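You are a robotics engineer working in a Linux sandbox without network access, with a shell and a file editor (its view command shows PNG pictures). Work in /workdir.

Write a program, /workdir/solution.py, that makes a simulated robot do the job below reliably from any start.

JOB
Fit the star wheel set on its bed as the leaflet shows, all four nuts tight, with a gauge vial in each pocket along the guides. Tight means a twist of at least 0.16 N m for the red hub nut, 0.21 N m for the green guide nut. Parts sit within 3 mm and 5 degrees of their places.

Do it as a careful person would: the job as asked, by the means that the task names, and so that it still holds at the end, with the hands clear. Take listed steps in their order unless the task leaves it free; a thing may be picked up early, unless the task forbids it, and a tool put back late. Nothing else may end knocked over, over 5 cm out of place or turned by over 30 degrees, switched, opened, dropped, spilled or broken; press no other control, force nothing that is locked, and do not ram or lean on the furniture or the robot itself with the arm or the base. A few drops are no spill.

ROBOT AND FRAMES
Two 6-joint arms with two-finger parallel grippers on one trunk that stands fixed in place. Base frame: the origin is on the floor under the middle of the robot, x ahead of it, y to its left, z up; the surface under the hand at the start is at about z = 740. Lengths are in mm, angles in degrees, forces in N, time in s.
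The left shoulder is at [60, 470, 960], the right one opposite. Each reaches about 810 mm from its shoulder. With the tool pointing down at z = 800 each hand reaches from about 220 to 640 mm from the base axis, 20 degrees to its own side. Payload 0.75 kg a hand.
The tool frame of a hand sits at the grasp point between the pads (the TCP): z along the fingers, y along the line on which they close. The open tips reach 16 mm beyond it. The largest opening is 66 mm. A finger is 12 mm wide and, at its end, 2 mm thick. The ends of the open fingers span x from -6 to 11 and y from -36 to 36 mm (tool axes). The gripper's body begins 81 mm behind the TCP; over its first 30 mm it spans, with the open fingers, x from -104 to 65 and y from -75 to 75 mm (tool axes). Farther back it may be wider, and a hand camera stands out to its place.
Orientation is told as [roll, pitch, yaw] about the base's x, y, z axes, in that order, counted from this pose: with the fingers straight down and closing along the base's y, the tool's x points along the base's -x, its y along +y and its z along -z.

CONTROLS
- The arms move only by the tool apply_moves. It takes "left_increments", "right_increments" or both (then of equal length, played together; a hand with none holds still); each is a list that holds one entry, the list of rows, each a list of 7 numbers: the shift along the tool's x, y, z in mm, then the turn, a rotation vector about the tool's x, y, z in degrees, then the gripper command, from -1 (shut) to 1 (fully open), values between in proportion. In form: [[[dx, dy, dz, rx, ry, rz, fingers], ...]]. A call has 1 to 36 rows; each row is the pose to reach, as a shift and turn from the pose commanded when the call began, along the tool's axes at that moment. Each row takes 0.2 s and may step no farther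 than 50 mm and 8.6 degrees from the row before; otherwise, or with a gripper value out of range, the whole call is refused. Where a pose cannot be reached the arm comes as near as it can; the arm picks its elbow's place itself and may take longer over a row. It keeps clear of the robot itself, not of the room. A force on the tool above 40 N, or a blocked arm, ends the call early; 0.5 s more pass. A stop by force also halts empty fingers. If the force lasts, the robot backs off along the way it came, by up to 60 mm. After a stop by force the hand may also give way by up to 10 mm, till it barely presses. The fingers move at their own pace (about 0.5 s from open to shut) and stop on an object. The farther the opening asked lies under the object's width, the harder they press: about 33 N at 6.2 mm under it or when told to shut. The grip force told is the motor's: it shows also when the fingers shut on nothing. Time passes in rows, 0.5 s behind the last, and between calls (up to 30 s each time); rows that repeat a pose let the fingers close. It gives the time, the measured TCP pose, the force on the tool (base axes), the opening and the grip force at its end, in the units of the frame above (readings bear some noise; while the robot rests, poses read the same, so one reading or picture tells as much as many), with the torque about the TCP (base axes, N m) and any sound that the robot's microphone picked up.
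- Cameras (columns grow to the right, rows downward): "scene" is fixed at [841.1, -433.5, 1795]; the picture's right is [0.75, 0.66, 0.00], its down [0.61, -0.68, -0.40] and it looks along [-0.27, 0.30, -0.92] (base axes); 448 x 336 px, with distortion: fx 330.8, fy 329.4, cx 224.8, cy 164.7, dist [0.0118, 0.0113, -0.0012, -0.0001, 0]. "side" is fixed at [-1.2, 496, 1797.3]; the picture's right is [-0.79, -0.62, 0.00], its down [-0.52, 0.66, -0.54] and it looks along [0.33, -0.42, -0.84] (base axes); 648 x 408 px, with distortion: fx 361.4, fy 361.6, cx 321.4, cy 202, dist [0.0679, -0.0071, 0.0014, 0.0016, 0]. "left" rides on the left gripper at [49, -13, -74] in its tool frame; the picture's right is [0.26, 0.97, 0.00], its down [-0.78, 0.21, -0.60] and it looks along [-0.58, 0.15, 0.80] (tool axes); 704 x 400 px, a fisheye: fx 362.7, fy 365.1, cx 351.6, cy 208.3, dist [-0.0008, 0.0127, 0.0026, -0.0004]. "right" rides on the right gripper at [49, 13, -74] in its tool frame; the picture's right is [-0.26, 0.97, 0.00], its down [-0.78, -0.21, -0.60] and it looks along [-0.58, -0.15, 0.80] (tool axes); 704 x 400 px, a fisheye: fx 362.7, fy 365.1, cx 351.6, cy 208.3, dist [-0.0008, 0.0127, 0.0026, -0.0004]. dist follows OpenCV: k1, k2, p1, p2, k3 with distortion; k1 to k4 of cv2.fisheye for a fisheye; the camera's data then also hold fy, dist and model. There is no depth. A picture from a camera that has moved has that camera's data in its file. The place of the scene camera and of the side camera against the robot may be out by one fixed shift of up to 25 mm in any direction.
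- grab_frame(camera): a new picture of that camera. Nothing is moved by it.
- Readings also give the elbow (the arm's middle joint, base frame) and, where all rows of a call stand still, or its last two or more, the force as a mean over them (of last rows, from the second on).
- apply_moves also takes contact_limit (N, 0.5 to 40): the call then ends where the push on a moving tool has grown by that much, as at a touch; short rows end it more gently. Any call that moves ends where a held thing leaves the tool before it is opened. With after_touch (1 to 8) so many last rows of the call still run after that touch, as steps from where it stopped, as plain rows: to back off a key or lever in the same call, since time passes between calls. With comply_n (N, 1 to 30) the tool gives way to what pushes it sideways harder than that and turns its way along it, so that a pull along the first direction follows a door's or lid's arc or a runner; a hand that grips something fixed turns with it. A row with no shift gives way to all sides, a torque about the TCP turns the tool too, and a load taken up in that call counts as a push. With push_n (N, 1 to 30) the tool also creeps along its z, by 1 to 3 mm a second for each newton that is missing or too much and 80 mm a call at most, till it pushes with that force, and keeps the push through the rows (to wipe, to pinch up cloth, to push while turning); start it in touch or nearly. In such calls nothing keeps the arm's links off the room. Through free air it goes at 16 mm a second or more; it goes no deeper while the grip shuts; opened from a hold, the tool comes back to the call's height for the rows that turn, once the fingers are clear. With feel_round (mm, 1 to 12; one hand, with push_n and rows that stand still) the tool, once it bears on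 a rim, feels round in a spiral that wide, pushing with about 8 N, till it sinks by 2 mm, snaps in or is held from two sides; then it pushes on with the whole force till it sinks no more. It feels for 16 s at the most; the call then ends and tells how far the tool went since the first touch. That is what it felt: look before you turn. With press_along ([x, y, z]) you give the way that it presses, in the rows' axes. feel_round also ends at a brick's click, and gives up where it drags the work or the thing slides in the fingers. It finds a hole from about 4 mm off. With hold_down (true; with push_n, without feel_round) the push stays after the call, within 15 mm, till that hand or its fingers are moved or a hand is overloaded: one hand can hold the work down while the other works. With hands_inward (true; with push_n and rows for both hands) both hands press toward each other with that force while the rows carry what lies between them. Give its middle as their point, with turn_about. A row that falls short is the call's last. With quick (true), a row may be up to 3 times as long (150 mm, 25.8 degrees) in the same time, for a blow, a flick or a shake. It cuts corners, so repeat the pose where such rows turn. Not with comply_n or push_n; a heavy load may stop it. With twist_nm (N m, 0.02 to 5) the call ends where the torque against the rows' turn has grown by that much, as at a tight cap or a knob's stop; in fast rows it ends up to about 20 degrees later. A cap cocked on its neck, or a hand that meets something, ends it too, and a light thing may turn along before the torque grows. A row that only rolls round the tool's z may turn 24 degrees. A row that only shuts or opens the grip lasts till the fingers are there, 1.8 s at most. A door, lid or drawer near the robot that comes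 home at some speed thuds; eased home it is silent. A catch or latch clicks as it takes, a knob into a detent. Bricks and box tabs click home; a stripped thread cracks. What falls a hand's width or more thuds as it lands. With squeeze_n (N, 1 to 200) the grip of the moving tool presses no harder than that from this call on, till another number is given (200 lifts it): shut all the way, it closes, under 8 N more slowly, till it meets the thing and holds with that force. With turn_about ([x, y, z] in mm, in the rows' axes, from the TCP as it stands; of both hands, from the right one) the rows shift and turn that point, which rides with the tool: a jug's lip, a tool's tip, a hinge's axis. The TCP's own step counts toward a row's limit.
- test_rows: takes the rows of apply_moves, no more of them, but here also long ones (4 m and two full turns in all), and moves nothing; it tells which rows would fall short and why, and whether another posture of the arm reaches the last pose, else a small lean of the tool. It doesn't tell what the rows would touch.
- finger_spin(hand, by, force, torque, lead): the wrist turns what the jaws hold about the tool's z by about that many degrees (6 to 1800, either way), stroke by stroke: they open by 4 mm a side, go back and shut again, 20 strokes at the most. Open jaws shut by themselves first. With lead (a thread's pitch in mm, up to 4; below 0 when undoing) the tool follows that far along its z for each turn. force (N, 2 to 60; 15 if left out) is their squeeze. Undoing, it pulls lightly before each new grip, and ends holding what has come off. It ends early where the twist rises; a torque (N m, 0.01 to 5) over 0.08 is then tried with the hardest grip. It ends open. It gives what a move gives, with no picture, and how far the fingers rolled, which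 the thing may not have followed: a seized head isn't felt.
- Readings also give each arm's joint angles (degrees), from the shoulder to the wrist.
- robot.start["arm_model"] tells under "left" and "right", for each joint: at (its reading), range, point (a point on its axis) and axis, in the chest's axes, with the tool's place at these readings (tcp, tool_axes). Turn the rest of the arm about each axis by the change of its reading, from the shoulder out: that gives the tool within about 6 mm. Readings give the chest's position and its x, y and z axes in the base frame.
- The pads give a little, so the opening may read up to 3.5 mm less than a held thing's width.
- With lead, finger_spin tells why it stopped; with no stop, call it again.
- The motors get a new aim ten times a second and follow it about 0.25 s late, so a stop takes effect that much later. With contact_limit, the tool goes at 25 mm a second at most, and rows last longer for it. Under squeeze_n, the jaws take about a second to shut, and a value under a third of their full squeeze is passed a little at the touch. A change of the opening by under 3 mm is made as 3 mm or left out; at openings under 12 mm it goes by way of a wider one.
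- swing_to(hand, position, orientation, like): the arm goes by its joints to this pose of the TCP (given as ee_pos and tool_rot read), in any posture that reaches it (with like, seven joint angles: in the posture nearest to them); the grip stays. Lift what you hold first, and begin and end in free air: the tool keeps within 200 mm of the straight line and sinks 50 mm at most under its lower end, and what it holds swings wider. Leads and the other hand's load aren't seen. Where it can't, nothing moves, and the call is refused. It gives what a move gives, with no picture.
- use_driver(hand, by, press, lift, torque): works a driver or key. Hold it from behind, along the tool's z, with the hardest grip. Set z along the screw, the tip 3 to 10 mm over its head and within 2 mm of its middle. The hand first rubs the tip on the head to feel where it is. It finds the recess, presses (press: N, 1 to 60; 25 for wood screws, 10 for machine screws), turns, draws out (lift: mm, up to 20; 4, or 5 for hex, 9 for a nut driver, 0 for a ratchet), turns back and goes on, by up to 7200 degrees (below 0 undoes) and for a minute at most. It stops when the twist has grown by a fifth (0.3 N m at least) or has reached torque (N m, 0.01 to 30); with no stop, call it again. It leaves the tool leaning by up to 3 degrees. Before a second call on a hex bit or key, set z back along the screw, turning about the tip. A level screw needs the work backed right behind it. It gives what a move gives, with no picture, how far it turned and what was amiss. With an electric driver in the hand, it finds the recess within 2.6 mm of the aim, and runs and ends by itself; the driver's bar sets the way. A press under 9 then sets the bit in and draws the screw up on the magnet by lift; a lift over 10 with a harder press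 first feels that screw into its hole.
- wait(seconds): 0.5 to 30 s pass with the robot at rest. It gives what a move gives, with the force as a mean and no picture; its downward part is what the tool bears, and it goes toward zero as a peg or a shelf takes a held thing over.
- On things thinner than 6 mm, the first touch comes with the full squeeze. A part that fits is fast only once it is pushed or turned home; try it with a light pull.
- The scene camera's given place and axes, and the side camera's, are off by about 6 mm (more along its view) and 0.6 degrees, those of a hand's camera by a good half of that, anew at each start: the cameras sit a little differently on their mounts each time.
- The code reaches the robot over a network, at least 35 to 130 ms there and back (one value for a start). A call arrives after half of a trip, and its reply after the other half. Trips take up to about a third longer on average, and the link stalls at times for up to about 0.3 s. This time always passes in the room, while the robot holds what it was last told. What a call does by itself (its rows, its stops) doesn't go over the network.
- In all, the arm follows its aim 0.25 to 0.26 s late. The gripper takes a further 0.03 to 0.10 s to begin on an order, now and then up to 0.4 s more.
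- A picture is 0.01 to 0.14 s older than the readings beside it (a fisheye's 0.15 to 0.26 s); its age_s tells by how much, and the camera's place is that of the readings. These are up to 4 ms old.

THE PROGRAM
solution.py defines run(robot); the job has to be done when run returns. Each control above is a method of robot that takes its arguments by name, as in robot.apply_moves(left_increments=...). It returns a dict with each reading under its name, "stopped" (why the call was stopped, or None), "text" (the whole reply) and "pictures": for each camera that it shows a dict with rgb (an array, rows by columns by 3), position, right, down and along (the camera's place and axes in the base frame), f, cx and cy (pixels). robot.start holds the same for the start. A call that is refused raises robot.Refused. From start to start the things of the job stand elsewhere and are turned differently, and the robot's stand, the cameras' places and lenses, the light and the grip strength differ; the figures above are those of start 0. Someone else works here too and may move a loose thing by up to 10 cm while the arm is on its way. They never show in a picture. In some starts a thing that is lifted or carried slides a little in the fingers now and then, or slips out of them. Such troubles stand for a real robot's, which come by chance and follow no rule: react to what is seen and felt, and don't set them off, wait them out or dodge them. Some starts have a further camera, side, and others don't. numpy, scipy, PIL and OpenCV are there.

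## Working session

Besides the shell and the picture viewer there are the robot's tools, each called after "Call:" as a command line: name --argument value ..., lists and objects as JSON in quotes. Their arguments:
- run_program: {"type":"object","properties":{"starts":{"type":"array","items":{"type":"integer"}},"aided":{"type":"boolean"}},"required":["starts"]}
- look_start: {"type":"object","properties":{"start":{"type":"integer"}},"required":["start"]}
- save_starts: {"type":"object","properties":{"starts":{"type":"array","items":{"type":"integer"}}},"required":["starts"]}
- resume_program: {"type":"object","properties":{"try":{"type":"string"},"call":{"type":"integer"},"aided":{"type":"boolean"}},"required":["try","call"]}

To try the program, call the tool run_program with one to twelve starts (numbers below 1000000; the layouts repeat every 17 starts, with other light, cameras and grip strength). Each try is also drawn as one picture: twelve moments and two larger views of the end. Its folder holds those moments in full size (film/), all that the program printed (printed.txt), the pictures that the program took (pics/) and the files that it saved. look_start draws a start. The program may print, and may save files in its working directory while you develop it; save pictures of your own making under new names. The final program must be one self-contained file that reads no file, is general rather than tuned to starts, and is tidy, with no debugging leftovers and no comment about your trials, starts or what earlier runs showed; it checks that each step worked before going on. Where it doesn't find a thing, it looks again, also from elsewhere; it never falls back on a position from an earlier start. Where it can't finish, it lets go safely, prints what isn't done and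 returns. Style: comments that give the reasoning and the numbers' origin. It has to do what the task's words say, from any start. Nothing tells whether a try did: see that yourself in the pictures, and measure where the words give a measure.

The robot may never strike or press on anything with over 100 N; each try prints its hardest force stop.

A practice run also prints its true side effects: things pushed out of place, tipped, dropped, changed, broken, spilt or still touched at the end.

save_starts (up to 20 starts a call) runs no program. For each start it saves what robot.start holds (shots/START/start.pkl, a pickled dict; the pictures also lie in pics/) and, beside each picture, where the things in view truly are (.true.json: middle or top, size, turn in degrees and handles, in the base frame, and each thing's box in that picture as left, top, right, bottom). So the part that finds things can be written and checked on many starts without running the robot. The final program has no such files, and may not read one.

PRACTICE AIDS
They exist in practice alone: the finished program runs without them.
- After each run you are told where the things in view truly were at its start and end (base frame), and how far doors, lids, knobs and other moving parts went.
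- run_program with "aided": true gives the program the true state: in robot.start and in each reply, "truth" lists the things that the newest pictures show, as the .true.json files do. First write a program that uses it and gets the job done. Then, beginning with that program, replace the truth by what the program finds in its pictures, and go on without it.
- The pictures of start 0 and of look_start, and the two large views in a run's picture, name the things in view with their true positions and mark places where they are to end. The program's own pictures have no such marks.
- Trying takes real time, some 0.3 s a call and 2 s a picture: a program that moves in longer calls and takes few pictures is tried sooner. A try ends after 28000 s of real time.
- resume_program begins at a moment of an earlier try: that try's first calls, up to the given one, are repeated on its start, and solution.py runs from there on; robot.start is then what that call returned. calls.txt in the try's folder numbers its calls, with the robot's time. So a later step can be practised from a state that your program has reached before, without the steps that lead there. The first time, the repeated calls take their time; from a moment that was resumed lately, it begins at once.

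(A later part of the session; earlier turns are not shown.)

```bash
cd /workdir && cat src/90_handling.py src/91_survey.py
```

```text
# ---------------------------------------------------------------------------------------------
# Taking a part, carrying it and leaving it.
# ---------------------------------------------------------------------------------------------

RESTING = np.array([2.0, 2.0, 0.3, 0.1, 0.1, 3.0])  # how unsure a part is that was left on the table


def over(tool, place):
    """The pose straight above, at which a part that has this place is clear of everything."""
    return shifted(tool, (CLEAR - place[2, 3]) * Z)


class Handling:
    def __init__(self, world):
        self.world = world

    def travel(self, arm, tool, roll=0.0):
        """Swings to a pose, as much higher as it takes to pass over everything."""
        world, first, last = self.world, arm.read, arm.reading_for(tool, roll)
        if np.isnan(last).any():
            raise Trouble(f"a place is too far for the {arm.side} arm")
        points = hand_cloud(arm, arm.opening)[0][::3]
        if arm.held:
            points = np.vstack([points, moved(arm.held.local, arm.held.shape.edges[::10, :3])])
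        clutter, path = world.clutter(arm.held), laden_path(first, last) if arm.held else np.linspace(first, last, 25)
        # Leaning back by more than 20 degrees, the upper arm can meet the side wall.
        for raised in np.outer(np.clip((0, 4, 8, 14, 22), 0, max(0, min(first[1], last[1]) + 20)), np.eye(6)[1]):
            rooms = [clutter.distance(moved(arm.tool_at(read - raised), points)).min() for read in (first, *path)]
            if min(rooms) > 20:
                break
        corners = (first - raised, last - raised, last) if raised.any() else (last,)
        for corner in corners:
            (arm.carry if arm.held else arm.swing)(corner)

    def park(self, arm):
        """Takes a hand up and back on its own side, out of the other's way."""
        tool = pose(arm.shoulder[:3, 3] + (280, 0, 20), tool_axes(0, 10))
        if length(arm.tool.pose()[:3, 3] - tool[:3, 3]) > 60:
            self.travel(arm, tool)

    def clear_for(self, arm):
        for other in self.world.arms:
            if other is not arm:
                self.park(other)

    def go_over(self, arm, tool, place):
        self.clear_for(arm)
        self.travel(arm, over(tool, place), arm.reading_for(tool)[3])

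    def lookout(self, arm, point, distance, lean=20, swivel=0.0):
        """The pose that points the camera at a point, leaning no more than it takes to get there."""
        tools, prices = [], []
        for more, beyond in product(range(0, 58 - lean, 6), (0, 30, 60, 100, -30, -60, -100)):
            away = max(distance, (CLEAR + 25 - point[2]) / heading(lean + more)[0])
            azimuth = arm.azimuth_to(point)
            # This far ahead of the fingers' line lies the middle of what they leave of the picture.
            tools.append(tool_for((33 - 0.3 * away, 0, away), point + beyond * heading(azimuth), azimuth + swivel, lean + more))
            prices.append(0.002 * more + 0.1 * abs(beyond))
        reads = arm.reading_for(np.array(tools))
        # For a mere look, the elbow is kept well bent.
        return tools[np.argmin(np.maximum(strain(reads), 1) + 0.1 * np.fmax(32 - reads[:, 2], 0) + prices)]

    def face(self, arm, point, distance, lean=20, swivel=0.0):
        self.clear_for(arm)
        self.travel(arm, self.lookout(arm, point, distance, lean, swivel))
        if arm.grip < OPEN and not arm.held:
            arm.set_grip(OPEN)

    def watch(self, witness, point, arm, tools):
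        """Points one hand's camera at a point, clear of the other hand at these poses; tells if that worked."""
        cloud = hand_cloud(arm, arm.opening)[0]
        busy, cloud = KDTree(np.vstack([moved(tool, cloud) for tool in tools])), hand_cloud(witness, OPEN)[0]
        for distance, swivel in product((140, 170, 200, 230), (0, 15, -15, 30, -30)):
            tool = self.lookout(witness, point, distance, swivel=swivel)
            if busy.query(moved(tool, cloud))[0].min() > 50:
                with reported():
                    witness.set_grip(OPEN)
                    self.travel(witness, tool)
                    return True
        return False

    def see_held(self, arm, slip, things=(), witnesses=()):
        """Looks at some things and at the held part, which may have slid by about slip mm.

        Tells whether that part is seen; None if it is hidden.
        """
        world, part = self.world, arm.held
        views = {each: each.look() for each in (*witnesses, arm)}
        if not arm.holds():
            raise Trouble(f"the {part.kind.name} is not in the fingers")
        for each, thing in product(views, things):
            world.observe(each, views[each], thing)
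        # The pads leave it free to slide between them and to tip about the closing line.
        grasp, play = inverse(part.local), unsure(part.kind, (1, 0.1, 1, 0.3, 2, 0.5))
        pivot = upright(*moved(grasp, PAD), azimuth_of(grasp))
        part.doubt(slip * play, pivot=pivot)
        tips = [pivot @ pose(axes=about(1, tip)) @ inverse(pivot) for tip in (0, 7, -7, 15, -15, 25, -25)]
        # Among others of its colour, a vial shows as little as 0.4 of its contour.
        share = world.observe_anew(arm, views[arm], part, 0.35, max(0.6, 0.85 * part.share), tips, 3 * play, pivot)
        part.share = max(part.share, share or 0)
        for each in witnesses:
            world.observe(each, views[each], part, 0.55)
        return None if share is None else share > 0

    def take(self, route):
        world, part, kind = self.world, route.part, route.part.kind
        arm, grasp, way = route.origin.best(route.hold)

        def goal():
            return part.pose() @ way @ grasp

        self.go_over(arm, goal(), part.pose())
        arm.set_grip(kind.width + GAPE)
        seen = False
        for approach in (afar, close_by):
            arm.glide(approach(goal()), step=20)
            view = arm.look()
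            for doubt in (0.3, 3.0):
                part.stir((doubt, doubt, 0, 0, 0, doubt))
                share = world.observe(arm, view, part)
                if share != 0:
                    break
            if share == 0 or not (share or seen or approach is afar):
                if part.parent is None:
                    world.lose(part)
                raise Trouble(f"the {kind.name} is not where it was")
            seen = bool(share)
        arm.glide(shifted(goal(), 3 * Z), step=6)
        arm.glide(goal(), fine=True)
        arm.trim(goal(), PAD, within=0.7)
        tool, place = arm.tool.pose(), part.pose() @ way
        if length(moved(tool, PAD) - moved(goal(), PAD)) > 6:
            raise Trouble(f"the {arm.side} hand does not get to the {kind.name}")
        # Closing, the fingers push the part to their middle.
        aside = moved(inverse(tool), goal()[:3, 3])[1]
        part.source, part.share = None if part.parent or part.is_upset() else tool, 0.0
        world.enter(part, arm.tool, shifted(place, -aside * tool[:3, 1]), (0.3, 0.3, 0.3, 0.3, 0.3, 2))
        arm.held = part
        arm.set_grip(0, squeeze_n=200)
        arm.glide(over(arm.tool.pose(), place))
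        if not self.see_held(arm, 1.5):
            raise Trouble(f"the {kind.name} does not lie in the fingers as it should")

    def rise(self, arm):
        """Takes the hand straight up until it, and what it holds, is clear of everything."""
        low = min(frame.pose()[2, 3] for frame in (arm.tool, arm.held) if frame) - (0 if arm.held else 25)
        if low < CLEAR - 10:
            arm.glide(shifted(arm.tool.pose(), (CLEAR - low) * Z), step=15)

    def let_go(self, arm, parent, place, sigma):
        part, arm.held = arm.held, None
        self.world.enter(part, parent, place, sigma)
        arm.set_grip(part.kind.width + GAPE)
        self.rise(arm)

    def set_down(self, arm, aim):
        """Leaves the held part on the table; aim gives the tool's pose there, but for its height."""
        part = arm.held

        def goal(height):
            lowest = moved(aim() @ part.local, part.shape.edges[:, :3])[:, 2].min()
            return shifted(aim(), (TABLE + height - lowest) * Z)

        self.go_over(arm, goal(0), pose(TABLE * Z))
        self.see_held(arm, 1.0)
        arm.glide(goal(12), step=15)
        # The table's height is known to 2 mm or so, and the arm gives as much to 4 N.
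        arm.glide(goal(-2.5), step=3, fine=True)
        self.let_go(arm, None, resting(part.kind, part.pose()), RESTING)

    def relay(self, route):
        arm, _, way = route.target.best(route.hold)
        self.set_down(arm, lambda: route.target.place @ way @ inverse(route.part.local))


# ---------------------------------------------------------------------------------------------
# Finding the things.  The fixed cameras show a spacer 6 pixels wide and are often behind an arm,
# so the hands' cameras are used.
# ---------------------------------------------------------------------------------------------

class Overhead:
    """A picture laid flat on the table, where each kind's footprint can be searched for."""

    CELL, REACH = 2.0, 480.0
    # A kind's range of hues, or whether it is lighter (1) or darker (-1) than the grey table;
    # and the heights at which it shows that over its whole footprint.
    LOOKS = {"bed": (1, (-1,)), "wheel": (1, (9,)), "collar": (-1, (1, 11)), "guide": ((195, 245), (1, 9)),
             "vial": ((14, 39), (3, 42)), "red nut": ((-20, 12), (11, 22)), "green nut": ((100, 165), (11, 22)),
             "spacer": ((41, 75), (1, 11))}

    def __init__(self, view, camera):
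        self.view, self.camera = view, camera
        line = np.arange(-400, 400, self.CELL)
        self.cells = np.stack(np.meshgrid(line, line), -1) + camera[:2, 3]
        pixels, seen = self.plane(TABLE)
        # Dividing by the table's colour takes out the camera's cast and the light's.
        balanced = view.smooth / np.median(view.at(view.smooth, pixels[seen]), 0)
        self.hue, self.saturation, self.value = cv2.split(cv2.cvtColor(balanced, cv2.COLOR_RGB2HSV))

    def plane(self, z):
        """The pixel of each cell at this height, and whether the picture shows it."""
        points = moved(inverse(self.camera), np.dstack([self.cells, np.full(self.cells.shape[:2], z)]))
        pixels = self.view.pixels(points).astype(np.float32)
        return pixels, self.view.open_at(pixels) & (np.linalg.norm(points, axis=-1) < self.REACH) & (points[..., 2] > 0)

    def paint(self, kind):
        """How much each pixel looks like a kind."""
        colour = self.LOOKS[kind.name][0]
        if colour in (1, -1):
            return colour * np.log(self.value + 0.05)
        return ((self.saturation > 0.35) & ((self.hue - colour[0]) % 360 < colour[1] - colour[0])).astype(np.float32)

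    def blobs(self, kind):
        """Points along the rays of sight through the patches of a kind's colour."""
        mask = cv2.morphologyEx((self.paint(kind) * ~self.view.blind).astype(np.uint8), cv2.MORPH_CLOSE, np.ones((3, 3)))
        _, _, sizes, middles = cv2.connectedComponentsWithStats(mask)
        # At the camera's reach a spacer covers 140 pixels.
        return [moved(self.camera, np.outer(np.arange(60, self.REACH), self.view.rays(middle)))
                for size, middle in zip(sizes[1:, cv2.CC_STAT_AREA], middles[1:]) if size > 140]

    def places(self, kind, z):
        """Where things of a kind seem to stand on the level z, the likeliest first."""
        heights = self.LOOKS[kind.name][1]
        planes, paint = [self.plane(z + height) for height in heights], self.paint(kind)
        flat = np.min([cv2.remap(paint, pixels, None, cv2.INTER_LINEAR) for pixels, _ in planes], 0)
        seen = cv2.erode(np.all([seen for _, seen in planes], 0).astype(np.uint8), np.ones((5, 5)))
        # Only the slopes' directions count, so that a faint whole outline beats a strong piece of one.
        slopes = np.gradient(cv2.GaussianBlur(flat, (0, 0), 1)) * seen
        slopes /= np.hypot(*slopes) + 0.015
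        half = math.ceil(kind.radius / self.CELL) + 4
        line = np.arange(-half, half + 1) * self.CELL
        grid = np.stack(np.meshgrid(line, line, heights[-1]), -1)[:, :, 0]
        # Turned by half a step, the rim moves by one cell and a half.
        yaws = np.arange(0, kind.period or 1, math.degrees(3 * self.CELL / kind.radius))
        scores = []
        for yaw in yaws:
            inside = np.clip(0.5 - kind.shape.distance(grid @ about(2, yaw)) / (2 * self.CELL), 0, 1)
            wanted = np.array(np.gradient(inside))
            scores.append(sum(cv2.filter2D(slope, -1, kernel) for slope, kernel in zip(slopes, wanted)) / np.hypot(*wanted).sum())
        best, turns = np.max(scores, 0), np.argmax(scores, 0)
        peaks = np.argwhere((best > 0.3) & (best == cv2.dilate(best, np.ones((11, 11)))))
        return [upright(*self.cells[i, j], z, yaws[turns[i, j]]) for i, j in sorted(peaks, key=lambda at: -best[tuple(at)])]


def shown(arm, view, thing):
    """The share of a thing that is in the picture and clear of the fingers."""
    return view.open_at(view.pixels(moved(inverse(arm.camera.pose()) @ thing.pose(), thing.shape.edges[::9, :3]))).mean()


class Survey:
    # Each round's lines of sight: their azimuths for the left arm, and the distances along them
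    # from the shoulder.  The second round looks between the lines of the first.
    ROUNDS = (((-48, (620, 490)), (-66, (500, 390)), (-42, (330,)), (-12, (310, 440, 570))),
              ((-30, (660, 540, 410, 290)), (-58, (300, 440, 570)), (2, (600, 470, 340))))

    def __init__(self, handling):
        self.handling, self.world = handling, handling.world
        self.given_up = set()

    def calibrate(self, arm):
        """Looks at the bed from several postures, which tells by how much the joints read off."""
        bed, seen = self.world.bed, 0
        for distance, lean, swivel in ((300, 0, 0), (170, 35, 0), (150, 40, -25), (150, 30, 25), (120, 45, 0)):
            with reported():
                self.handling.face(arm, moved(bed.pose(), (-15, 0, 10)), distance, lean, swivel)
                seen += bool(self.world.observe(arm, arm.look(), bed, 0.45))
        return seen >= 3

    def find_bed(self):
        world, bed = self.world, self.world.bed
        for x, y in ((600, 0), (500, 0), (550, 200), (550, -200)):
            for arm in world.arms:
                self.handling.face(arm, np.array([x, y, TABLE]), 300, 0)
                view = arm.look()
                places = Overhead(view, arm.camera.pose()).places(bed.kind, TABLE + PLATE)[:6]
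                if places:
                    # The plate alone fits either way round, with half of the contour; with the posts it is 0.7.
                    places += [place @ upright(sum(PLATE_ENDS), 0, 0, 180) for place in places]
                    world.enter(bed, None, places[0], (20, 20, 0.5, 0.05, 0.05, 5))
                    if (world.observe(arm, view, bed, 0.6, [inverse(places[0]) @ place for place in places])
                            and all(self.calibrate(each) for each in world.arms)):
                        return
                    world.lose(bed)
        raise Trouble("the bed is not found")

    def has_room(self, thing, place):
        """Whether a thing could have this place without being inside another."""
        return (self.world.clutter(thing).distance(moved(place, thing.shape.edges[::9, :3]), table=False) < 0).mean() < 0.1

    def may_tumble(self, part):
        """All parts stand at first; later one may have slipped from the fingers."""
        return self.world.area is not None and part.kind.name in ("vial", "red nut", "green nut", "spacer")

    def guesses_on(self, ray, kind):
        """Poses and their doubts for a small part that lies on a ray of sight in whatever way."""
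        room = self.world.clutter().distance(ray)
        room = room[:np.argmax(room < 0)]
        # The red nut also comes to rest on the rim of its foot and its lobes.
        tilts = {"red nut": (46, 90, 180), "green nut": (90, 180)}.get(kind.name, (90,))
        stands = [about(2, yaw) for yaw in range(0, kind.period or 1, 20)]
        stands += [on_side(yaw, tilt) for tilt in tilts for yaw in range(0, 60 if tilt == 180 else 360, 20)]
        for axes in stands:
            depth = -((kind.shape.edges[:, :3] - kind.height / 2 * Z) @ axes[2]).min()
            middle = ray[np.flatnonzero(room > depth - 0.5).max(initial=0)]
            yield pose(middle, axes) @ pose(-kind.height / 2 * Z), (4, 4, 2, 1, 1, 8)

    def guesses_at(self, place, part):
        """Poses and their doubts for a part that seems to stand at a place on the table."""
        yield place, (6, 6, 0.4, 0.05, 0.05, 3)
        if self.world.area is not None and not self.may_tumble(part):
            # A flat part may have dropped on to something else, with one side or as a whole.
            edges = part.shape.edges[:, :3]
            middle = moved(place, edges.mean(0))
            for tilt, towards in product((4, 9, 14), range(0, 360, 45)):
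                tipped = pose(middle, turn(tilt * heading(towards))) @ pose(-middle) @ place
                yield shifted(tipped, (TABLE - moved(tipped, edges)[:, 2].min()) * Z), (6, 6, 2, 2.5, 2.5, 3)
            yield shifted(place, 11 * Z), (6, 6, 1, 0.5, 0.5, 3)

    def try_guesses(self, arm, view, part, guesses):
        """Enters a part by the guess that fits best, and keeps it only if the picture bears that out."""
        world = self.world

        def share(guess):
            world.enter(part, None, *guess)
            found = self.has_room(part, part.pose()) and world.match(arm, view, part)[0]
            # Standing is likelier than leaning or lying, and that than being upside down.
            return found.support.mean() - np.interp(tilt_of(guess[0]), (0, 1, 90, 180), (0, 0.04, 0.04, 0.08)) if found else 0

        world.enter(part, None, *max(guesses, key=share))
        # Shadows and the like get up to 0.45 of a contour on to edges, parts 0.7 or more.  But a
        # piece of a contour doesn't tell whether its part stands or lies.
        if not (world.observe_turned(arm, view, part, 0.6) and self.has_room(part, part.pose())
                and (shown(arm, view, part) > 0.9 or not self.may_tumble(part))):
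            world.lose(part)

    def spot(self, arm, view):
        """Enters the missing parts that a picture shows."""
        world, overhead = self.world, Overhead(view, arm.camera.pose())
        for kind in KINDS.values():
            def wanted():
                return next((part for part in world.missing if part.kind is kind), None)

            def is_free(place):
                return wanted() and any(self.has_room(wanted(), guess) for guess, _ in self.guesses_at(place, wanted()))

            for ray in overhead.blobs(kind) if wanted() and self.may_tumble(wanted()) else []:
                # Such a ray may pass through a known spacer's bore.
                known = Clutter([thing for thing in world.things if thing.kind is kind])
                if wanted() and known.distance(ray, table=False).min() > 5:
                    self.try_guesses(arm, view, wanted(), self.guesses_on(ray, kind))
            for place in islice(filter(is_free, overhead.places(kind, TABLE) if wanted() else []), kind.count + 3):
                self.try_guesses(arm, view, wanted(), self.guesses_at(place, wanted()))

    def scan(self, arm, point, distance=230, swivel=0):
        """Looks at a point of the table: checks on the loose parts in view, and finds missing ones."""
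        world = self.world
        with reported():
            self.handling.face(arm, np.r_[point[:2], TABLE], distance, 0, swivel)
        view = arm.look()
        world.observe(arm, view, world.bed)
        for thing in sorted(world.loose(), key=lambda thing: length(thing.pose()[:2, 3] - point[:2])):
            part_shown = shown(arm, view, thing)
            if part_shown > 0.5 and length(thing.middle() - arm.camera.pose()[:3, 3]) < 400:
                thing.stir((1.5, 1.5, 0, 0, 0, 1))
                if world.observe_turned(arm, view, thing) == 0 and part_shown > 0.8:
                    world.lose(thing)
        if world.missing:
            self.spot(arm, view)

    def sweep(self, lines):
        for arm in self.world.arms[::-1]:
            for azimuth, distances in lines:
                for distance in distances:
                    if self.world.missing:
                        self.scan(arm, arm.shoulder[:3, 3] + distance * heading(azimuth * arm.sign))

    def search(self, again=False):
        """Looks for the missing parts: first around where they were last, then all over the table."""
        world = self.world
        if set(world.missing) <= self.given_up and not again:
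            return
        for thing in list(world.missing) if world.area is not None else []:
            last = thing.pose()[:3, 3]
            arm = world.nearest_arm(last)
            for ahead, swivel in ((0, 0), (-90, -30), (-90, 30), (60, 0)):
                if thing in world.missing:
                    self.scan(arm, last + ahead * heading(arm.azimuth_to(last)), 230, swivel)
        for lines in self.ROUNDS:
            self.sweep(lines)
        self.given_up = set(world.missing)

    def check_on(self, arm, part):
        """Before the hand goes down among the parts, it sees that they are where they were."""
        self.scan(arm, part.middle() - 30 * heading(arm.azimuth_to(part.middle())), 170 + 0.6 * part.kind.radius)
        self.search()
```

```bash
cd /workdir && cat src/94_tightening.py src/98_job.py
```

```text
class Tightening:
    """Runs a nut down by drawing a finger back along its side, then grips it and swivels the hand.

    No wrist gets over the bed to spin a nut; at the middle post the fingertips just reach its axis.
    A stance is how far beyond that axis the fingertips go, and the hand's lean there.
    """

    GAP = 5.0  # between the nut and each finger as they pass it
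    HEIGHT = 19.5  # of the fingertips on the nut, whose lobes stand from 10 to 23 mm
    RUN = 7.5  # a nut goes down by six turns of 1.25 mm
    WAIST = 2700.0  # N mm for each degree that the waist is held back, by the force readings
    TIPS = np.array([FINGER[-1, 1], 0, FINGER[-1, 0]])  # between the leaning fingers' foremost corners

    def __init__(self, handling, nut, seat):
        self.handling, self.world, self.nut = handling, handling.world, nut
        self.radius, self.bottom = nut.kind.radius, seat.place[2, 3] - self.RUN
        self.back = -self.radius - 3.5
        self.arm = self.world.nearest_arm(nut.pose()[:3, 3])
        self.azimuth = self.arm.azimuth_to(nut.pose()[:3, 3])
        self.stance = None

    def height(self):
        """How far the nut has yet to go down."""
        return self.nut.local[2, 3] - self.bottom

    def tool(self, out, up=0.0, aside=0.0, stance=None):
        """The pose with the fingertips so far beyond the nut's axis.

        Drawn back, the hand stands steeper, which lifts its camera over the next post.
        """
        far, lean = stance or self.stance
        spot = self.nut.pose()[:3, 3] + about(2, self.azimuth) @ (out, aside, self.HEIGHT + up)
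        return tool_for(self.TIPS, spot, self.azimuth, np.interp(out, (self.back, far), (lean - 7, lean)))

    def offset(self, tool=None):
        """Of the fingertips from where they belong on the nut's axis: ahead, to the left and up."""
        tool = self.arm.tool.pose() if tool is None else tool
        return about(2, -azimuth_of(tool)) @ (moved(tool, self.TIPS) - self.nut.pose()[:3, 3] - self.HEIGHT * Z)

    def take_stance(self, opening, price, steepest, asides):
        """Chooses the stance by price(reach, readings) and by the room, and goes behind the nut."""
        arm, down = self.arm, -max(self.height(), 0)
        clutter, cloud = self.world.clutter(self.nut), hand_cloud(arm, opening)
        stances = [(far, lean) for far in range(-11, 13) for lean in range(steepest, 68)]
        costs = [price(stance[0], arm.reading_for(np.array([self.tool(out, down, 0, stance) for out in (stance[0], self.back)])))
                 for stance in stances]
        self.stance, least = None, np.inf
        for cost, stance in sorted(zip(costs, stances)):
            if cost < least:
                spots = [(stance[0], 0), (stance[0], 6)] + [(self.back, aside) for aside in asides]
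                cost += clutter.crowding(cloud, [self.tool(out, down, aside, stance) for out, aside in spots])
                if cost < least:
                    self.stance, least = stance, cost
        if not self.stance:
            raise Trouble(f"no hand gets at the {self.nut.kind.name}")
        if length(self.offset()) > 80:
            self.handling.clear_for(arm)
            self.handling.travel(arm, self.lookout())
        arm.set_grip(opening)

    def lookout(self):
        """From lower down, the lobes don't show how the nut is turned."""
        return self.tool(self.back - 22, 42)

    def look(self, tool):
        """Looks at the nut from this pose, and gives its yaw."""
        for _ in range(3):
            self.arm.glide(tool, step=8)
            view = self.arm.look()
            for thing in self.world.stack():
                if thing is not self.nut:
                    self.world.observe(self.arm, view, thing)
            if self.world.observe_turned(self.arm, view, self.nut, 0.45):
                return yaw_of(self.nut.local)
            self.nut.doubt((0.2, 0.2, 1, 0.2, 0.2, 0))
            tool = shifted(tool, 6 * Z)
        self.nut.seat = None
        raise Trouble(f"the {self.nut.kind.name} is not seen on its stud")

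    def rub(self, force, dip):
        """Three strokes of the right finger; each turns the nut by one of its six faces.

        The waist is soft: aimed beyond the nut, it presses the finger on with a steady force.
        """
        out = self.arm.path(self.tool(self.stance[0], dip), step=7)
        pull = np.array(self.arm.path(self.tool(self.back, -dip), step=5, start=out[-1]))
        lever = length((self.nut.pose() - self.arm.shoulder)[:2, 3])
        bias = np.eye(6)[0] * (force * lever / self.WAIST + math.degrees(self.GAP / lever))
        press = spaced([out[-1], out[-1] + bias, out[-1] + bias], 0.3 if dip else 1.5)
        release = spaced([pull[-1] + bias, pull[-1] + bias, pull[-1]], 1.5)
        self.arm.follow([*out, *press, *(pull + bias), *release] * 3)

    def run_down(self):
        def price(far, reads):
            # The shoulder may stick 1.5 degrees short of its end.
            return 0.3 * strain(reads + 1.5 * np.eye(6)[1]).sum() - 0.8 * far if reads[:, 4].min() > 8 else np.inf

        self.take_stance(2 * (self.radius + self.GAP), price, 36, (0, 18, 35))
        self.look(self.lookout())
        self.look(self.tool(self.back))
        heights, force = [np.inf, np.inf, self.height()], 3.0
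        while len(heights) < 45:
            # Until its thread has caught, a nut is easily flicked off: it is stroked softly and downward.
            self.rub(force, dip=1.5 * (force < 8))
            self.nut.doubt((0, 0, 0.7, 0, 0, 0))
            self.look(self.tool(self.back))
            heights.append(self.height())
            # Six strokes should have been good for 1.25 mm.
            if force < 8:
                force = min(force + 1.7, 8)
            elif heights[-3] - heights[-1] < 0.45:
                if heights[-1] < 1.3:
                    return
                force = min(force + 1.5, 12.5)
        raise Trouble(f"the {self.nut.kind.name} does not run down")

    def swivel(self, start, by):
        """Readings that swivel the hand about the nut's axis, as far as there is room.

        The shoulder stays, since it moves in jerks; the forearm rolls, up to 66 degrees.
        """
        arm, path = self.arm, [start]
        clutter, (points, margins) = self.world.clutter(self.nut), hand_cloud(arm, arm.opening)
        tool = arm.tool_at(start)
        centre = np.r_[self.nut.pose()[:2, 3], moved(tool, self.TIPS)[2]]
        pivot = moved(inverse(tool), centre) * (1, 0, 1)
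        room = min(1.2, (clutter.distance(moved(tool, points)) / margins).min() - 0.1)
        for angle in np.linspace(0, by, 1 + round(2 * abs(by)))[1:]:
            goal = tool_for(pivot, moved(tool, pivot), azimuth_of(tool) + angle, 180 - tilt_of(arm.tool_at(path[-1])))
            read = arm.solve(goal, path[-1], pivot, sideways=0.1, upward=0.2, lean=30, swivel=0.5, shoulder=0.002)
            if abs(read[3]) > max(66, abs(start[3])) or (clutter.distance(moved(arm.tool_at(read), points)) / margins).min() < room:
                break
            path.append(np.r_[read[0], start[1], read[2:]])
        return spaced([start, *path[3:-1:3], path[-1]], (3, 2, 3, 9, 7, 9))

    def turn_of(self, read):
        return wrap(azimuth_of(self.arm.tool_at(read)) - self.azimuth)

    def stand_for_twist(self, depth):
        """Takes a stance no deeper than this; gives its readings and the ends of the swivel from there."""
        def price(far, reads):
            # The wrist's bend gives the swivel its range.
            return (0.1 * strain(reads).sum() - 0.3 * min(reads[0, 4], 36) - 0.15 * far - 1.2 * min(far, 1)
                    if reads[:, 4].min() > 8 and far <= depth else np.inf)

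        self.take_stance(2 * self.radius + 5, price, 28, (0,))
        straight = self.arm.reading_for(self.tool(self.stance[0]))
        return straight, *(self.turn_of(self.swivel(straight, by)[-1]) for by in (-30, 28))

    def embrace(self, goal):
        """Puts the open fingers on both sides of the nut; if the shoulder sticks, by the other joints."""
        arm = self.arm
        arm.glide(self.tool(self.back), step=8)
        arm.glide(goal, step=5)
        for _ in range(4):
            ahead, _, up = self.offset() - self.offset(goal)
            if abs(up) < 1.5 and (abs(ahead) < 0.9 or self.stance[0] > 2):
                break
            arm.follow([arm.solve(goal, arm.read, self.TIPS, sideways=0.2, upward=0.2, lean=3, swivel=0.5, shoulder=0.002)], fine=True)

    def twist(self, start, flat):
        """Grips the nut from these readings and swivels the hand; gives what that is worth as a proof."""
        arm, opening, proof = self.arm, self.arm.grip, 0
        self.embrace(arm.tool_at(start))
        ahead, _, up = self.offset()
        if ahead > -9 and abs(up) < 3:
            # The full squeeze on a green nut, and as much twist on the red one.
            arm.set_grip(0, squeeze_n=450 / self.radius)
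            first = self.turn_of(arm.read)
            if arm.opening > self.nut.kind.width - 7:
                with reported():  # with the joints' friction, a fingertip's push may read as 40 N
                    arm.follow(self.swivel(arm.read, -26))
            last, narrowed = self.turn_of(arm.read), self.nut.kind.width - arm.opening
            # The hand has to turn by some degrees before the pads' give is taken up.
            if first - last > 5.5:
                by_pads = narrowed < 1.2 and flat - first < 24 and flat - last > 6.5
                by_tip = 1.2 <= narrowed < 10 and 28 < flat - last < 56
                proof = 1 / 2 if by_pads else 1 / 4 if by_tip else 1 / 16
            self.nut.local = self.nut.local @ upright(0, 0, 0, (last - first) / 2)
            arm.set_grip(opening)
        arm.glide(self.tool(self.back), step=6)
        return proof

    def tighten(self):
        """Turns the nut on until it withstands two twists by the pads, four by a fingertip or sixteen of any kind.

        The pads lie flat on it when they point 30 degrees off a lobe.  Swivelled a little past
        that they give over 0.4 N m, since the nut cannot lag without parting them; short of it
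        they slip.  Where the hand cannot swivel so far, it grips shallowly instead, with the left
        fingertip behind a lobe.  That pushes with some 25 N at 12 mm from the axis.
        """
        self.stand_for_twist(9)
        mark, proof = self.look(self.lookout()), 0
        for _ in range(40):
            straight, least, most = self.stand_for_twist(9)
            lowest = max(least + 8, most - 45)
            flat = lowest + (yaw_of(self.nut.pose()) - 30 - self.azimuth - lowest) % 60
            if flat > most + 21:
                straight, least, most = self.stand_for_twist(np.clip(-1 - self.radius * heading(flat - 30)[1], -7, -2))
            proof += self.twist(self.swivel(straight, min(max(flat - 3, least + 16), most))[-1], flat)
            yaw = self.look(self.lookout())
            # A sighting may be off by 2 degrees, and even a tight nut creeps a little.
            if abs(wrap(yaw - mark, 60)) > 2 + 2 * proof:
                mark, proof = yaw, 0
            if proof >= 1:
                return
        raise Trouble(f"the {self.nut.kind.name} does not get tight")

    def run(self):
        self.run_down()
        self.tighten()
        self.handling.rise(self.arm)


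# ---------------------------------------------------------------------------------------------
# The job.
# ---------------------------------------------------------------------------------------------

class Job:
    TRIES = 9  # for each seat

    def __init__(self, robot):
        self.world = World(robot)
        self.handling = Handling(self.world)
        self.survey = Survey(self.handling)
        self.left = seats()

    def get_bearings(self):
        world = self.world
        for arm in world.arms:
            world.find_fingers(arm, View(world.robot.start["pictures"][arm.side]))
        for _ in range(3):
            with reported():
                self.survey.find_bed()
                self.survey.search()
                world.mark_area()
                return True
        return False

    def plan(self, seat, whim):
        """The best route of any part for a seat.  One that sticks above the seat has to come off first."""
        parts = [part for part in self.world.things if part.kind is seat.kind and not part.seat]
        routes = [Route(self.world, part, seat, whim) for part in [part for part in parts if part.parent] or parts]
        routes = [route for route in routes if route.target]
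        if not routes:
            raise Trouble(f"no hand gets a {seat.kind.name} there" if parts else f"no {seat.kind.name} is found")
        return min(routes, key=lambda route: route.cost)

    def fetch(self, seat, whim):
        """Gets a part into a hand that can take it straight to a seat, and gives that route."""
        world = self.world
        for _ in range(6):
            route = self.plan(seat, whim)
            if route.origin:
                if route.part in world.loose():
                    self.survey.check_on(route.origin.best(route.hold)[0], route.part)
                    route = self.plan(seat, whim)
                self.handling.take(route)
                route = self.plan(seat, whim)
            if route.target is route.goal and not route.part.is_upset():
                return route
            self.handling.relay(route)
        raise Trouble(f"no hand gets a {seat.kind.name} there")

    def inspect(self, part, seat, heights):
        """Looks for a part at these heights over a seat, from up to three sides; gives its height or None."""
        world, place = self.world, self.world.bed.pose() @ seat.place
        arm = min(world.arms, key=lambda arm: length((arm.tool.pose() - place)[:3, 3]))
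        yaws = (0, 20, -20) if part.kind.period == 60 else (0,)
        part.stir((0, 0, 1.5, 0, 0, 8 * (len(yaws) > 1)))
        for swivel in (0, 25, -25):
            self.handling.face(arm, place[:3, 3], 130, swivel=swivel)
            view = arm.look()
            for thing in world.stack():
                if thing is not part:
                    world.observe(arm, view, thing)
            if world.observe(arm, view, part, 0.5, [upright(0, 0, height, yaw) for height in heights for yaw in yaws]):
                return part.local[2, 3] - seat.place[2, 3]
        return None

    def check_seat(self, part, seat):
        """Sees whether a part that was left over a seat is on it, sticks above it, or has fallen off."""
        def set_on_seat():
            self.world.enter(part, *seated(self.world.bed, seat, yaw_of(part.local)))

        height = self.inspect(part, seat, (0, 4))
        if height is None or height > 2:
            set_on_seat()
            height = self.inspect(part, seat, np.arange(-8 * ("nut" in part.kind.name), seat.entry, 4))
        if height is None:
            self.world.lose(part)
            raise Trouble(f"{seat.name} is not seen on its seat")
        # The height of a slim part is told less well; but a vial can only catch on a wheel, 22 mm up.
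        if height > {"vial": 8, "red nut": 4.5, "green nut": 4.5}.get(part.kind.name, 2.5):
            raise Trouble(f"{seat.name} sticks {height:.0f} mm above its seat")
        if height > -2.5:  # only a nut that is partly run down lies lower
            set_on_seat()
        part.seat = seat

    def free_hands(self, seat):
        """After a trouble: lifts the hands clear, and puts back what one of them holds."""
        world = self.world
        for arm in world.arms:
            arm.rest()
            part, place = arm.held, world.bed.pose() @ seat.place
            if part and arm.holds():
                with reported():
                    self.handling.rise(arm)
            if part and (not arm.holds() or part.pose()[2, 3] < CLEAR - 25):
                # It has slipped out or is wedged.  Over its seat it may well slide down by itself.
                if length((part.pose() - place)[:2, 3]) < 10:
                    self.handling.let_go(arm, *seated(world.bed, seat))
                else:
                    self.handling.let_go(arm, None, part.pose(), RESTING)
                    world.lose(part)
            elif part and part.source is not None:
                self.handling.set_down(arm, lambda: part.source)
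            elif not part:
                if arm.grip == 0:
                    arm.set_grip(min(arm.opening + GAPE, OPEN))
                self.handling.rise(arm)

    def fill(self, seat, whim):
        world = self.world
        for part in list(world.things):
            if part.parent is world.bed and not part.seat:
                with reported():
                    self.check_seat(part, seat)
        part = next((part for part in world.things if part.seat is seat), None)
        if not part:
            self.survey.search(again=all(part.seat or part.kind is not seat.kind for part in world.things))
            route = self.fetch(seat, whim)
            part = route.part
            Threading(self.handling, route, seat).run()
            self.check_seat(part, seat)
        if "nut" in part.kind.name:
            Tightening(self.handling, part, seat).run()

    def complete(self, seat):
        for tries in range(self.TRIES):
            with reported():
                if tries:
                    self.free_hands(seat)
                self.fill(seat, whim=max(0, tries - 1))
                return True
        return False

    def review(self):
        """Looks the whole set over from both sides; gives the seats whose parts are not seen on them."""
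        world = self.world
        # The other parts are shut in by now, and largely hidden.
        unseen = {part for part in world.stack() if part.kind.name in ("vial", "red nut", "green nut")}
        for swivel in (0, 30, -30):
            for arm in world.arms:
                if unseen:
                    self.handling.face(arm, moved(world.bed.pose(), 30 * X + 30 * Z), 150, 30, swivel)
                    view = arm.look()
                    unseen -= {thing for thing in world.stack() if world.observe(arm, view, thing, 0.4)}
        return [part.seat for part in world.things if part in unseen]

    def run(self):
        if self.get_bearings():
            while self.left and self.complete(self.left[0]):
                self.left.pop(0)
        if not self.left:
            with reported():
                for seat in self.review():
                    print(f"{seat.name} was fitted, but is not seen at the last look")
        else:
            print("not done:", ", ".join(seat.name for seat in self.left))
            with reported():
                self.free_hands(self.left[0])
        for arm in self.world.arms:
            with reported():
                self.handling.park(arm)


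def run(robot):
    Job(robot).run()
```

```bash
cd /workdir && ls runs/059 | head -20; ls runs/059/* | head -30; for d in runs/057/* runs/059/*; do [ -d $d ] && { echo "== $d"; grep -i "stopped" $d/printed.txt | cut -c1-220 | head -8; }; done
```

```text
ls: cannot access 'runs/059': No such file or directory
ls: cannot access 'runs/059/*': No such file or directory
```

```bash
cd /workdir && cat dev/spy.py | head -80; cat dev/y7.py | head -80
```

```text
# ---- logging wrappers
def _wrap(cls,name,before=None,after=None):
    f=getattr(cls,name)
    def g(s,*a,**k):
        if before: before(s,*a,**k)
        r=f(s,*a,**k)
        if after: after(s,r,*a,**k)
        return r
    setattr(cls,name,g)
G={'W':None,'view':None,'log':[],'seat':None}
def desc(st,hold):
    arm,g,way=st.best(hold); T=st.place@way@g
    return f"{arm.side[0]} T{tilt_of(st.place@way):.0f} g{180-tilt_of(g):.0f} ({(st.place@way)[0,3]:.0f},{(st.place@way)[1,3]:.0f}) L{180-tilt_of(T):.0f} a{wrap(azimuth_of(T)-arm.azimuth_to(T[:3,3])):.0f} h{way[2,3]%740:.0f} c{st.costs[hold].min():.1f} q{np.round(arm.reading_for(T)[1:5]).astype(int).tolist()}"
def r1(v): return '['+' '.join('%.1f'%x for x in np.ravel(v))+']'
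def flush():
    if G['view']:
        arm,v,n=G['view']; say(f'   look {n}',' | '.join(G['log'])); G['log']=[]; G['view']=None
        G['snap'](arm,v,n)
        if G.get('view2'): a,v,n=G['view2']; G['view2']=None; _keep(a); G['snap'](a,v,n)
def _snap(arm,view,n,sc=1.25):
    W=G['W']; im=cv2.resize(view.rgb[...,::-1],None,fx=sc,fy=sc,interpolation=cv2.INTER_CUBIC).copy(); back=inverse(G['cam'])
    th=[(s,back@f) for s,f in G['poses']]
    for k,(s,f) in enumerate(th):
        if length(f[:3,3])>330: continue
        p,_=sighted(view,s,f,[t for j,t in enumerate(th) if j!=k and length(t[1][:3,3]-f[:3,3])<200],200)
        if len(p):
            for u,v in view.pixels(moved(f,p))[::2]: cv2.circle(im,(int(((u+.5)*sc-.5)*16),int(((v+.5)*sc-.5)*16)),10,(255,0,255),-1,cv2.LINE_AA,4)
    cv2.imwrite(f's{n:04d}.jpg',im[::-1,::-1],[cv2.IMWRITE_JPEG_QUALITY,85])
G['snap']=_snap
def _keep(arm): G['cam']=arm.camera.pose(); G['poses']=[(t.shape,t.pose()) for t in G['W'].things]
def _looked(s,v): G['view']=(s,v,s.robot.n); _keep(s)
_wrap(Arm,'look',lambda s:G.update(view2=G['view']) if G['view'] and G['view'][0] is not s and not G['log'] else flush(),_looked)
_match=World.match
def match(s,arm,view,thing,shape=None):
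    f,*sl=_match(s,arm,view,thing,shape); nm=thing.kind.name.replace(' nut','N') if hasattr(thing,'kind') else 'fingers'
    if f is not None:
        if shape is None and G.get('fits') is not None:
            back=inverse(arm.camera.pose())
            if G.get('lastview') is not view: G['lastview']=view; pickle.dump(('view',s.robot.n,cv2.imencode('.png',view.rgb)[1],np.packbits(view.blind),view.focal,view.centre,view.dist),G['fits'])
            pickle.dump(('fit',thing.kind.name,thing is arm.held,f.pose,f.support.mean(),[(o.kind.name,back@o.pose()) for o in s.things if o is not thing]),G['fits']); G['fits'].flush()
        d=gap(inverse(inverse(arm.camera.pose())@thing.pose())@f.pose,pose())
        G['log'].append(f'{nm}{"*" if thing is arm.held else "#" if thing.parent not in (None,s.bed) else ""} {f.support.mean():.2f} n{len(f.support)} x{f.state@f.state:.0f}'+(' '+r1(d) if not getattr(thing,'seat',0) or np.abs(d).max()>1 else ''))
    elif not getattr(thing,'seat',0): G['log'].append(nm+' none')
    return (f,*sl)
World.match=match
_wrap(World,'observe',None,lambda s,r,arm,*a,**k:_keep(arm))
def rel(arm):
    W=G['W']; p=arm.held; seat=G['seat']
    if p is None or seat is None: return ''
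    T=inverse(W.bed.pose()@seat.place)@p.pose()
    if length(T[:2,3])>30: return ''
    a=azimuth_of(arm.tool.pose())-yaw_of(W.bed.pose()); R=about(2,-a)
    return f'rel {r1(R@T[:3,3])} tilt {r1((R@T[:3,2])[:2]*57.3)}'+(f' yaw {wrap(yaw_of(T),p.kind.period):.1f}' if p.kind.name in('guide','wheel') else '')
def _played(s,r,*a,**k):
    x=rel(s)
    if x: say(f'     n{s.robot.n}',x,'lag %.2f'%(s.command-s.read)[1],'q1 %.1f'%s.read[1],'f',r1(s.force),'w',s.opening)
_wrap(Arm,'play',lambda *a,**k:flush(),_played)
_wrap(Arm,'_swing',lambda *a,**k:flush())
def _take(s,route): flush(); say(f'TAKE n{s.world.robot.n} t{s.world.robot.t:.0f} {route.part.kind.name} cost {route.cost:.1f} p{route.prices[route.hold]:.1f}',desc(route.origin,route.hold),'->',desc(route.target,route.hold))
def _taken(s,r,route):
    flush(); arm,grasp,way=route.origin.best(route.hold); p=route.part; A=inverse(p.local); B=grasp; R=about(2,-azimuth_of(B))
    say('  hold err',r1(R@(moved(A,PAD)-moved(B,PAD))),r1(R@gap(A,B)[3:]),'w',arm.opening,'truth',tnear(s.world,p))
_wrap(Handling,'take',_take,_taken)
_wrap(Handling,'relay',lambda s,route:say(f'PUT n{s.world.robot.n} t{s.world.robot.t:.0f}',desc(route.target,route.hold)))
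def _thread(s,H,route,seat): flush(); G['seat']=seat; say(f'THREAD n{H.world.robot.n} t{H.world.robot.t:.0f} {seat.name} entry {seat.entry:.1f}',desc(route.goal,route.hold))
def trel(s):
    W=G['W']; t=tnear(W,s.part)
    if not t or s.part.kind.name=='guide': return ''
    hub=np.array([614.4 if W.bed.pose()[0,3]>590 else 564.4,30.2,752]); d=np.array(t[0])-hub-s.seat.place[:3,3]-s.part.kind.height/2*Z
    return 'TRUE '+r1(about(2,-azimuth_of(s.arm.tool.pose()))@d)+' %s'%t[3]
def _threaded(s,r): flush(); G['seat']=None; say('  LET GO')
_wrap(Threading,'__init__',_thread); _wrap(Threading,'run',None,_threaded)
_wrap(Threading,'look',None,lambda s,r,give:(flush(),say('       >',rel(s.arm),'top %.1f'%s.height(),trel(s))))
_call0=Arm._call
def _call(s,c,**k):
    before=s.read.copy()
    try: _call0(s,c,**k)
    finally:
        t=s.robot.last.get('text','')

@guarded
def run(robot):
    if 'CK' in globals():
        W,_=restore(robot); J=Job.__new__(Job); J.world=W; J.handling=Handling(W); J.survey=Survey(J.handling); J.get_bearings=lambda:True
        for t in W.things+W.missing: t.share=0.0
        for a in W.arms: a.farthest=FARTHEST.copy(); a.take(robot.start); a.in_step=False
        S=seats(); done={t.seat.name:t for t in W.things if t.seat}
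        for s in S:
            if s.name in done: done[s.name].seat=s
        J.left=S[globals().get('FROM',len(done)):globals().get('TO',16)]
    else: J=Job(Proxy(robot)); J.left=J.left[:globals().get('TO',16)]
    G['W']=J.world; J.run(); flush()
```

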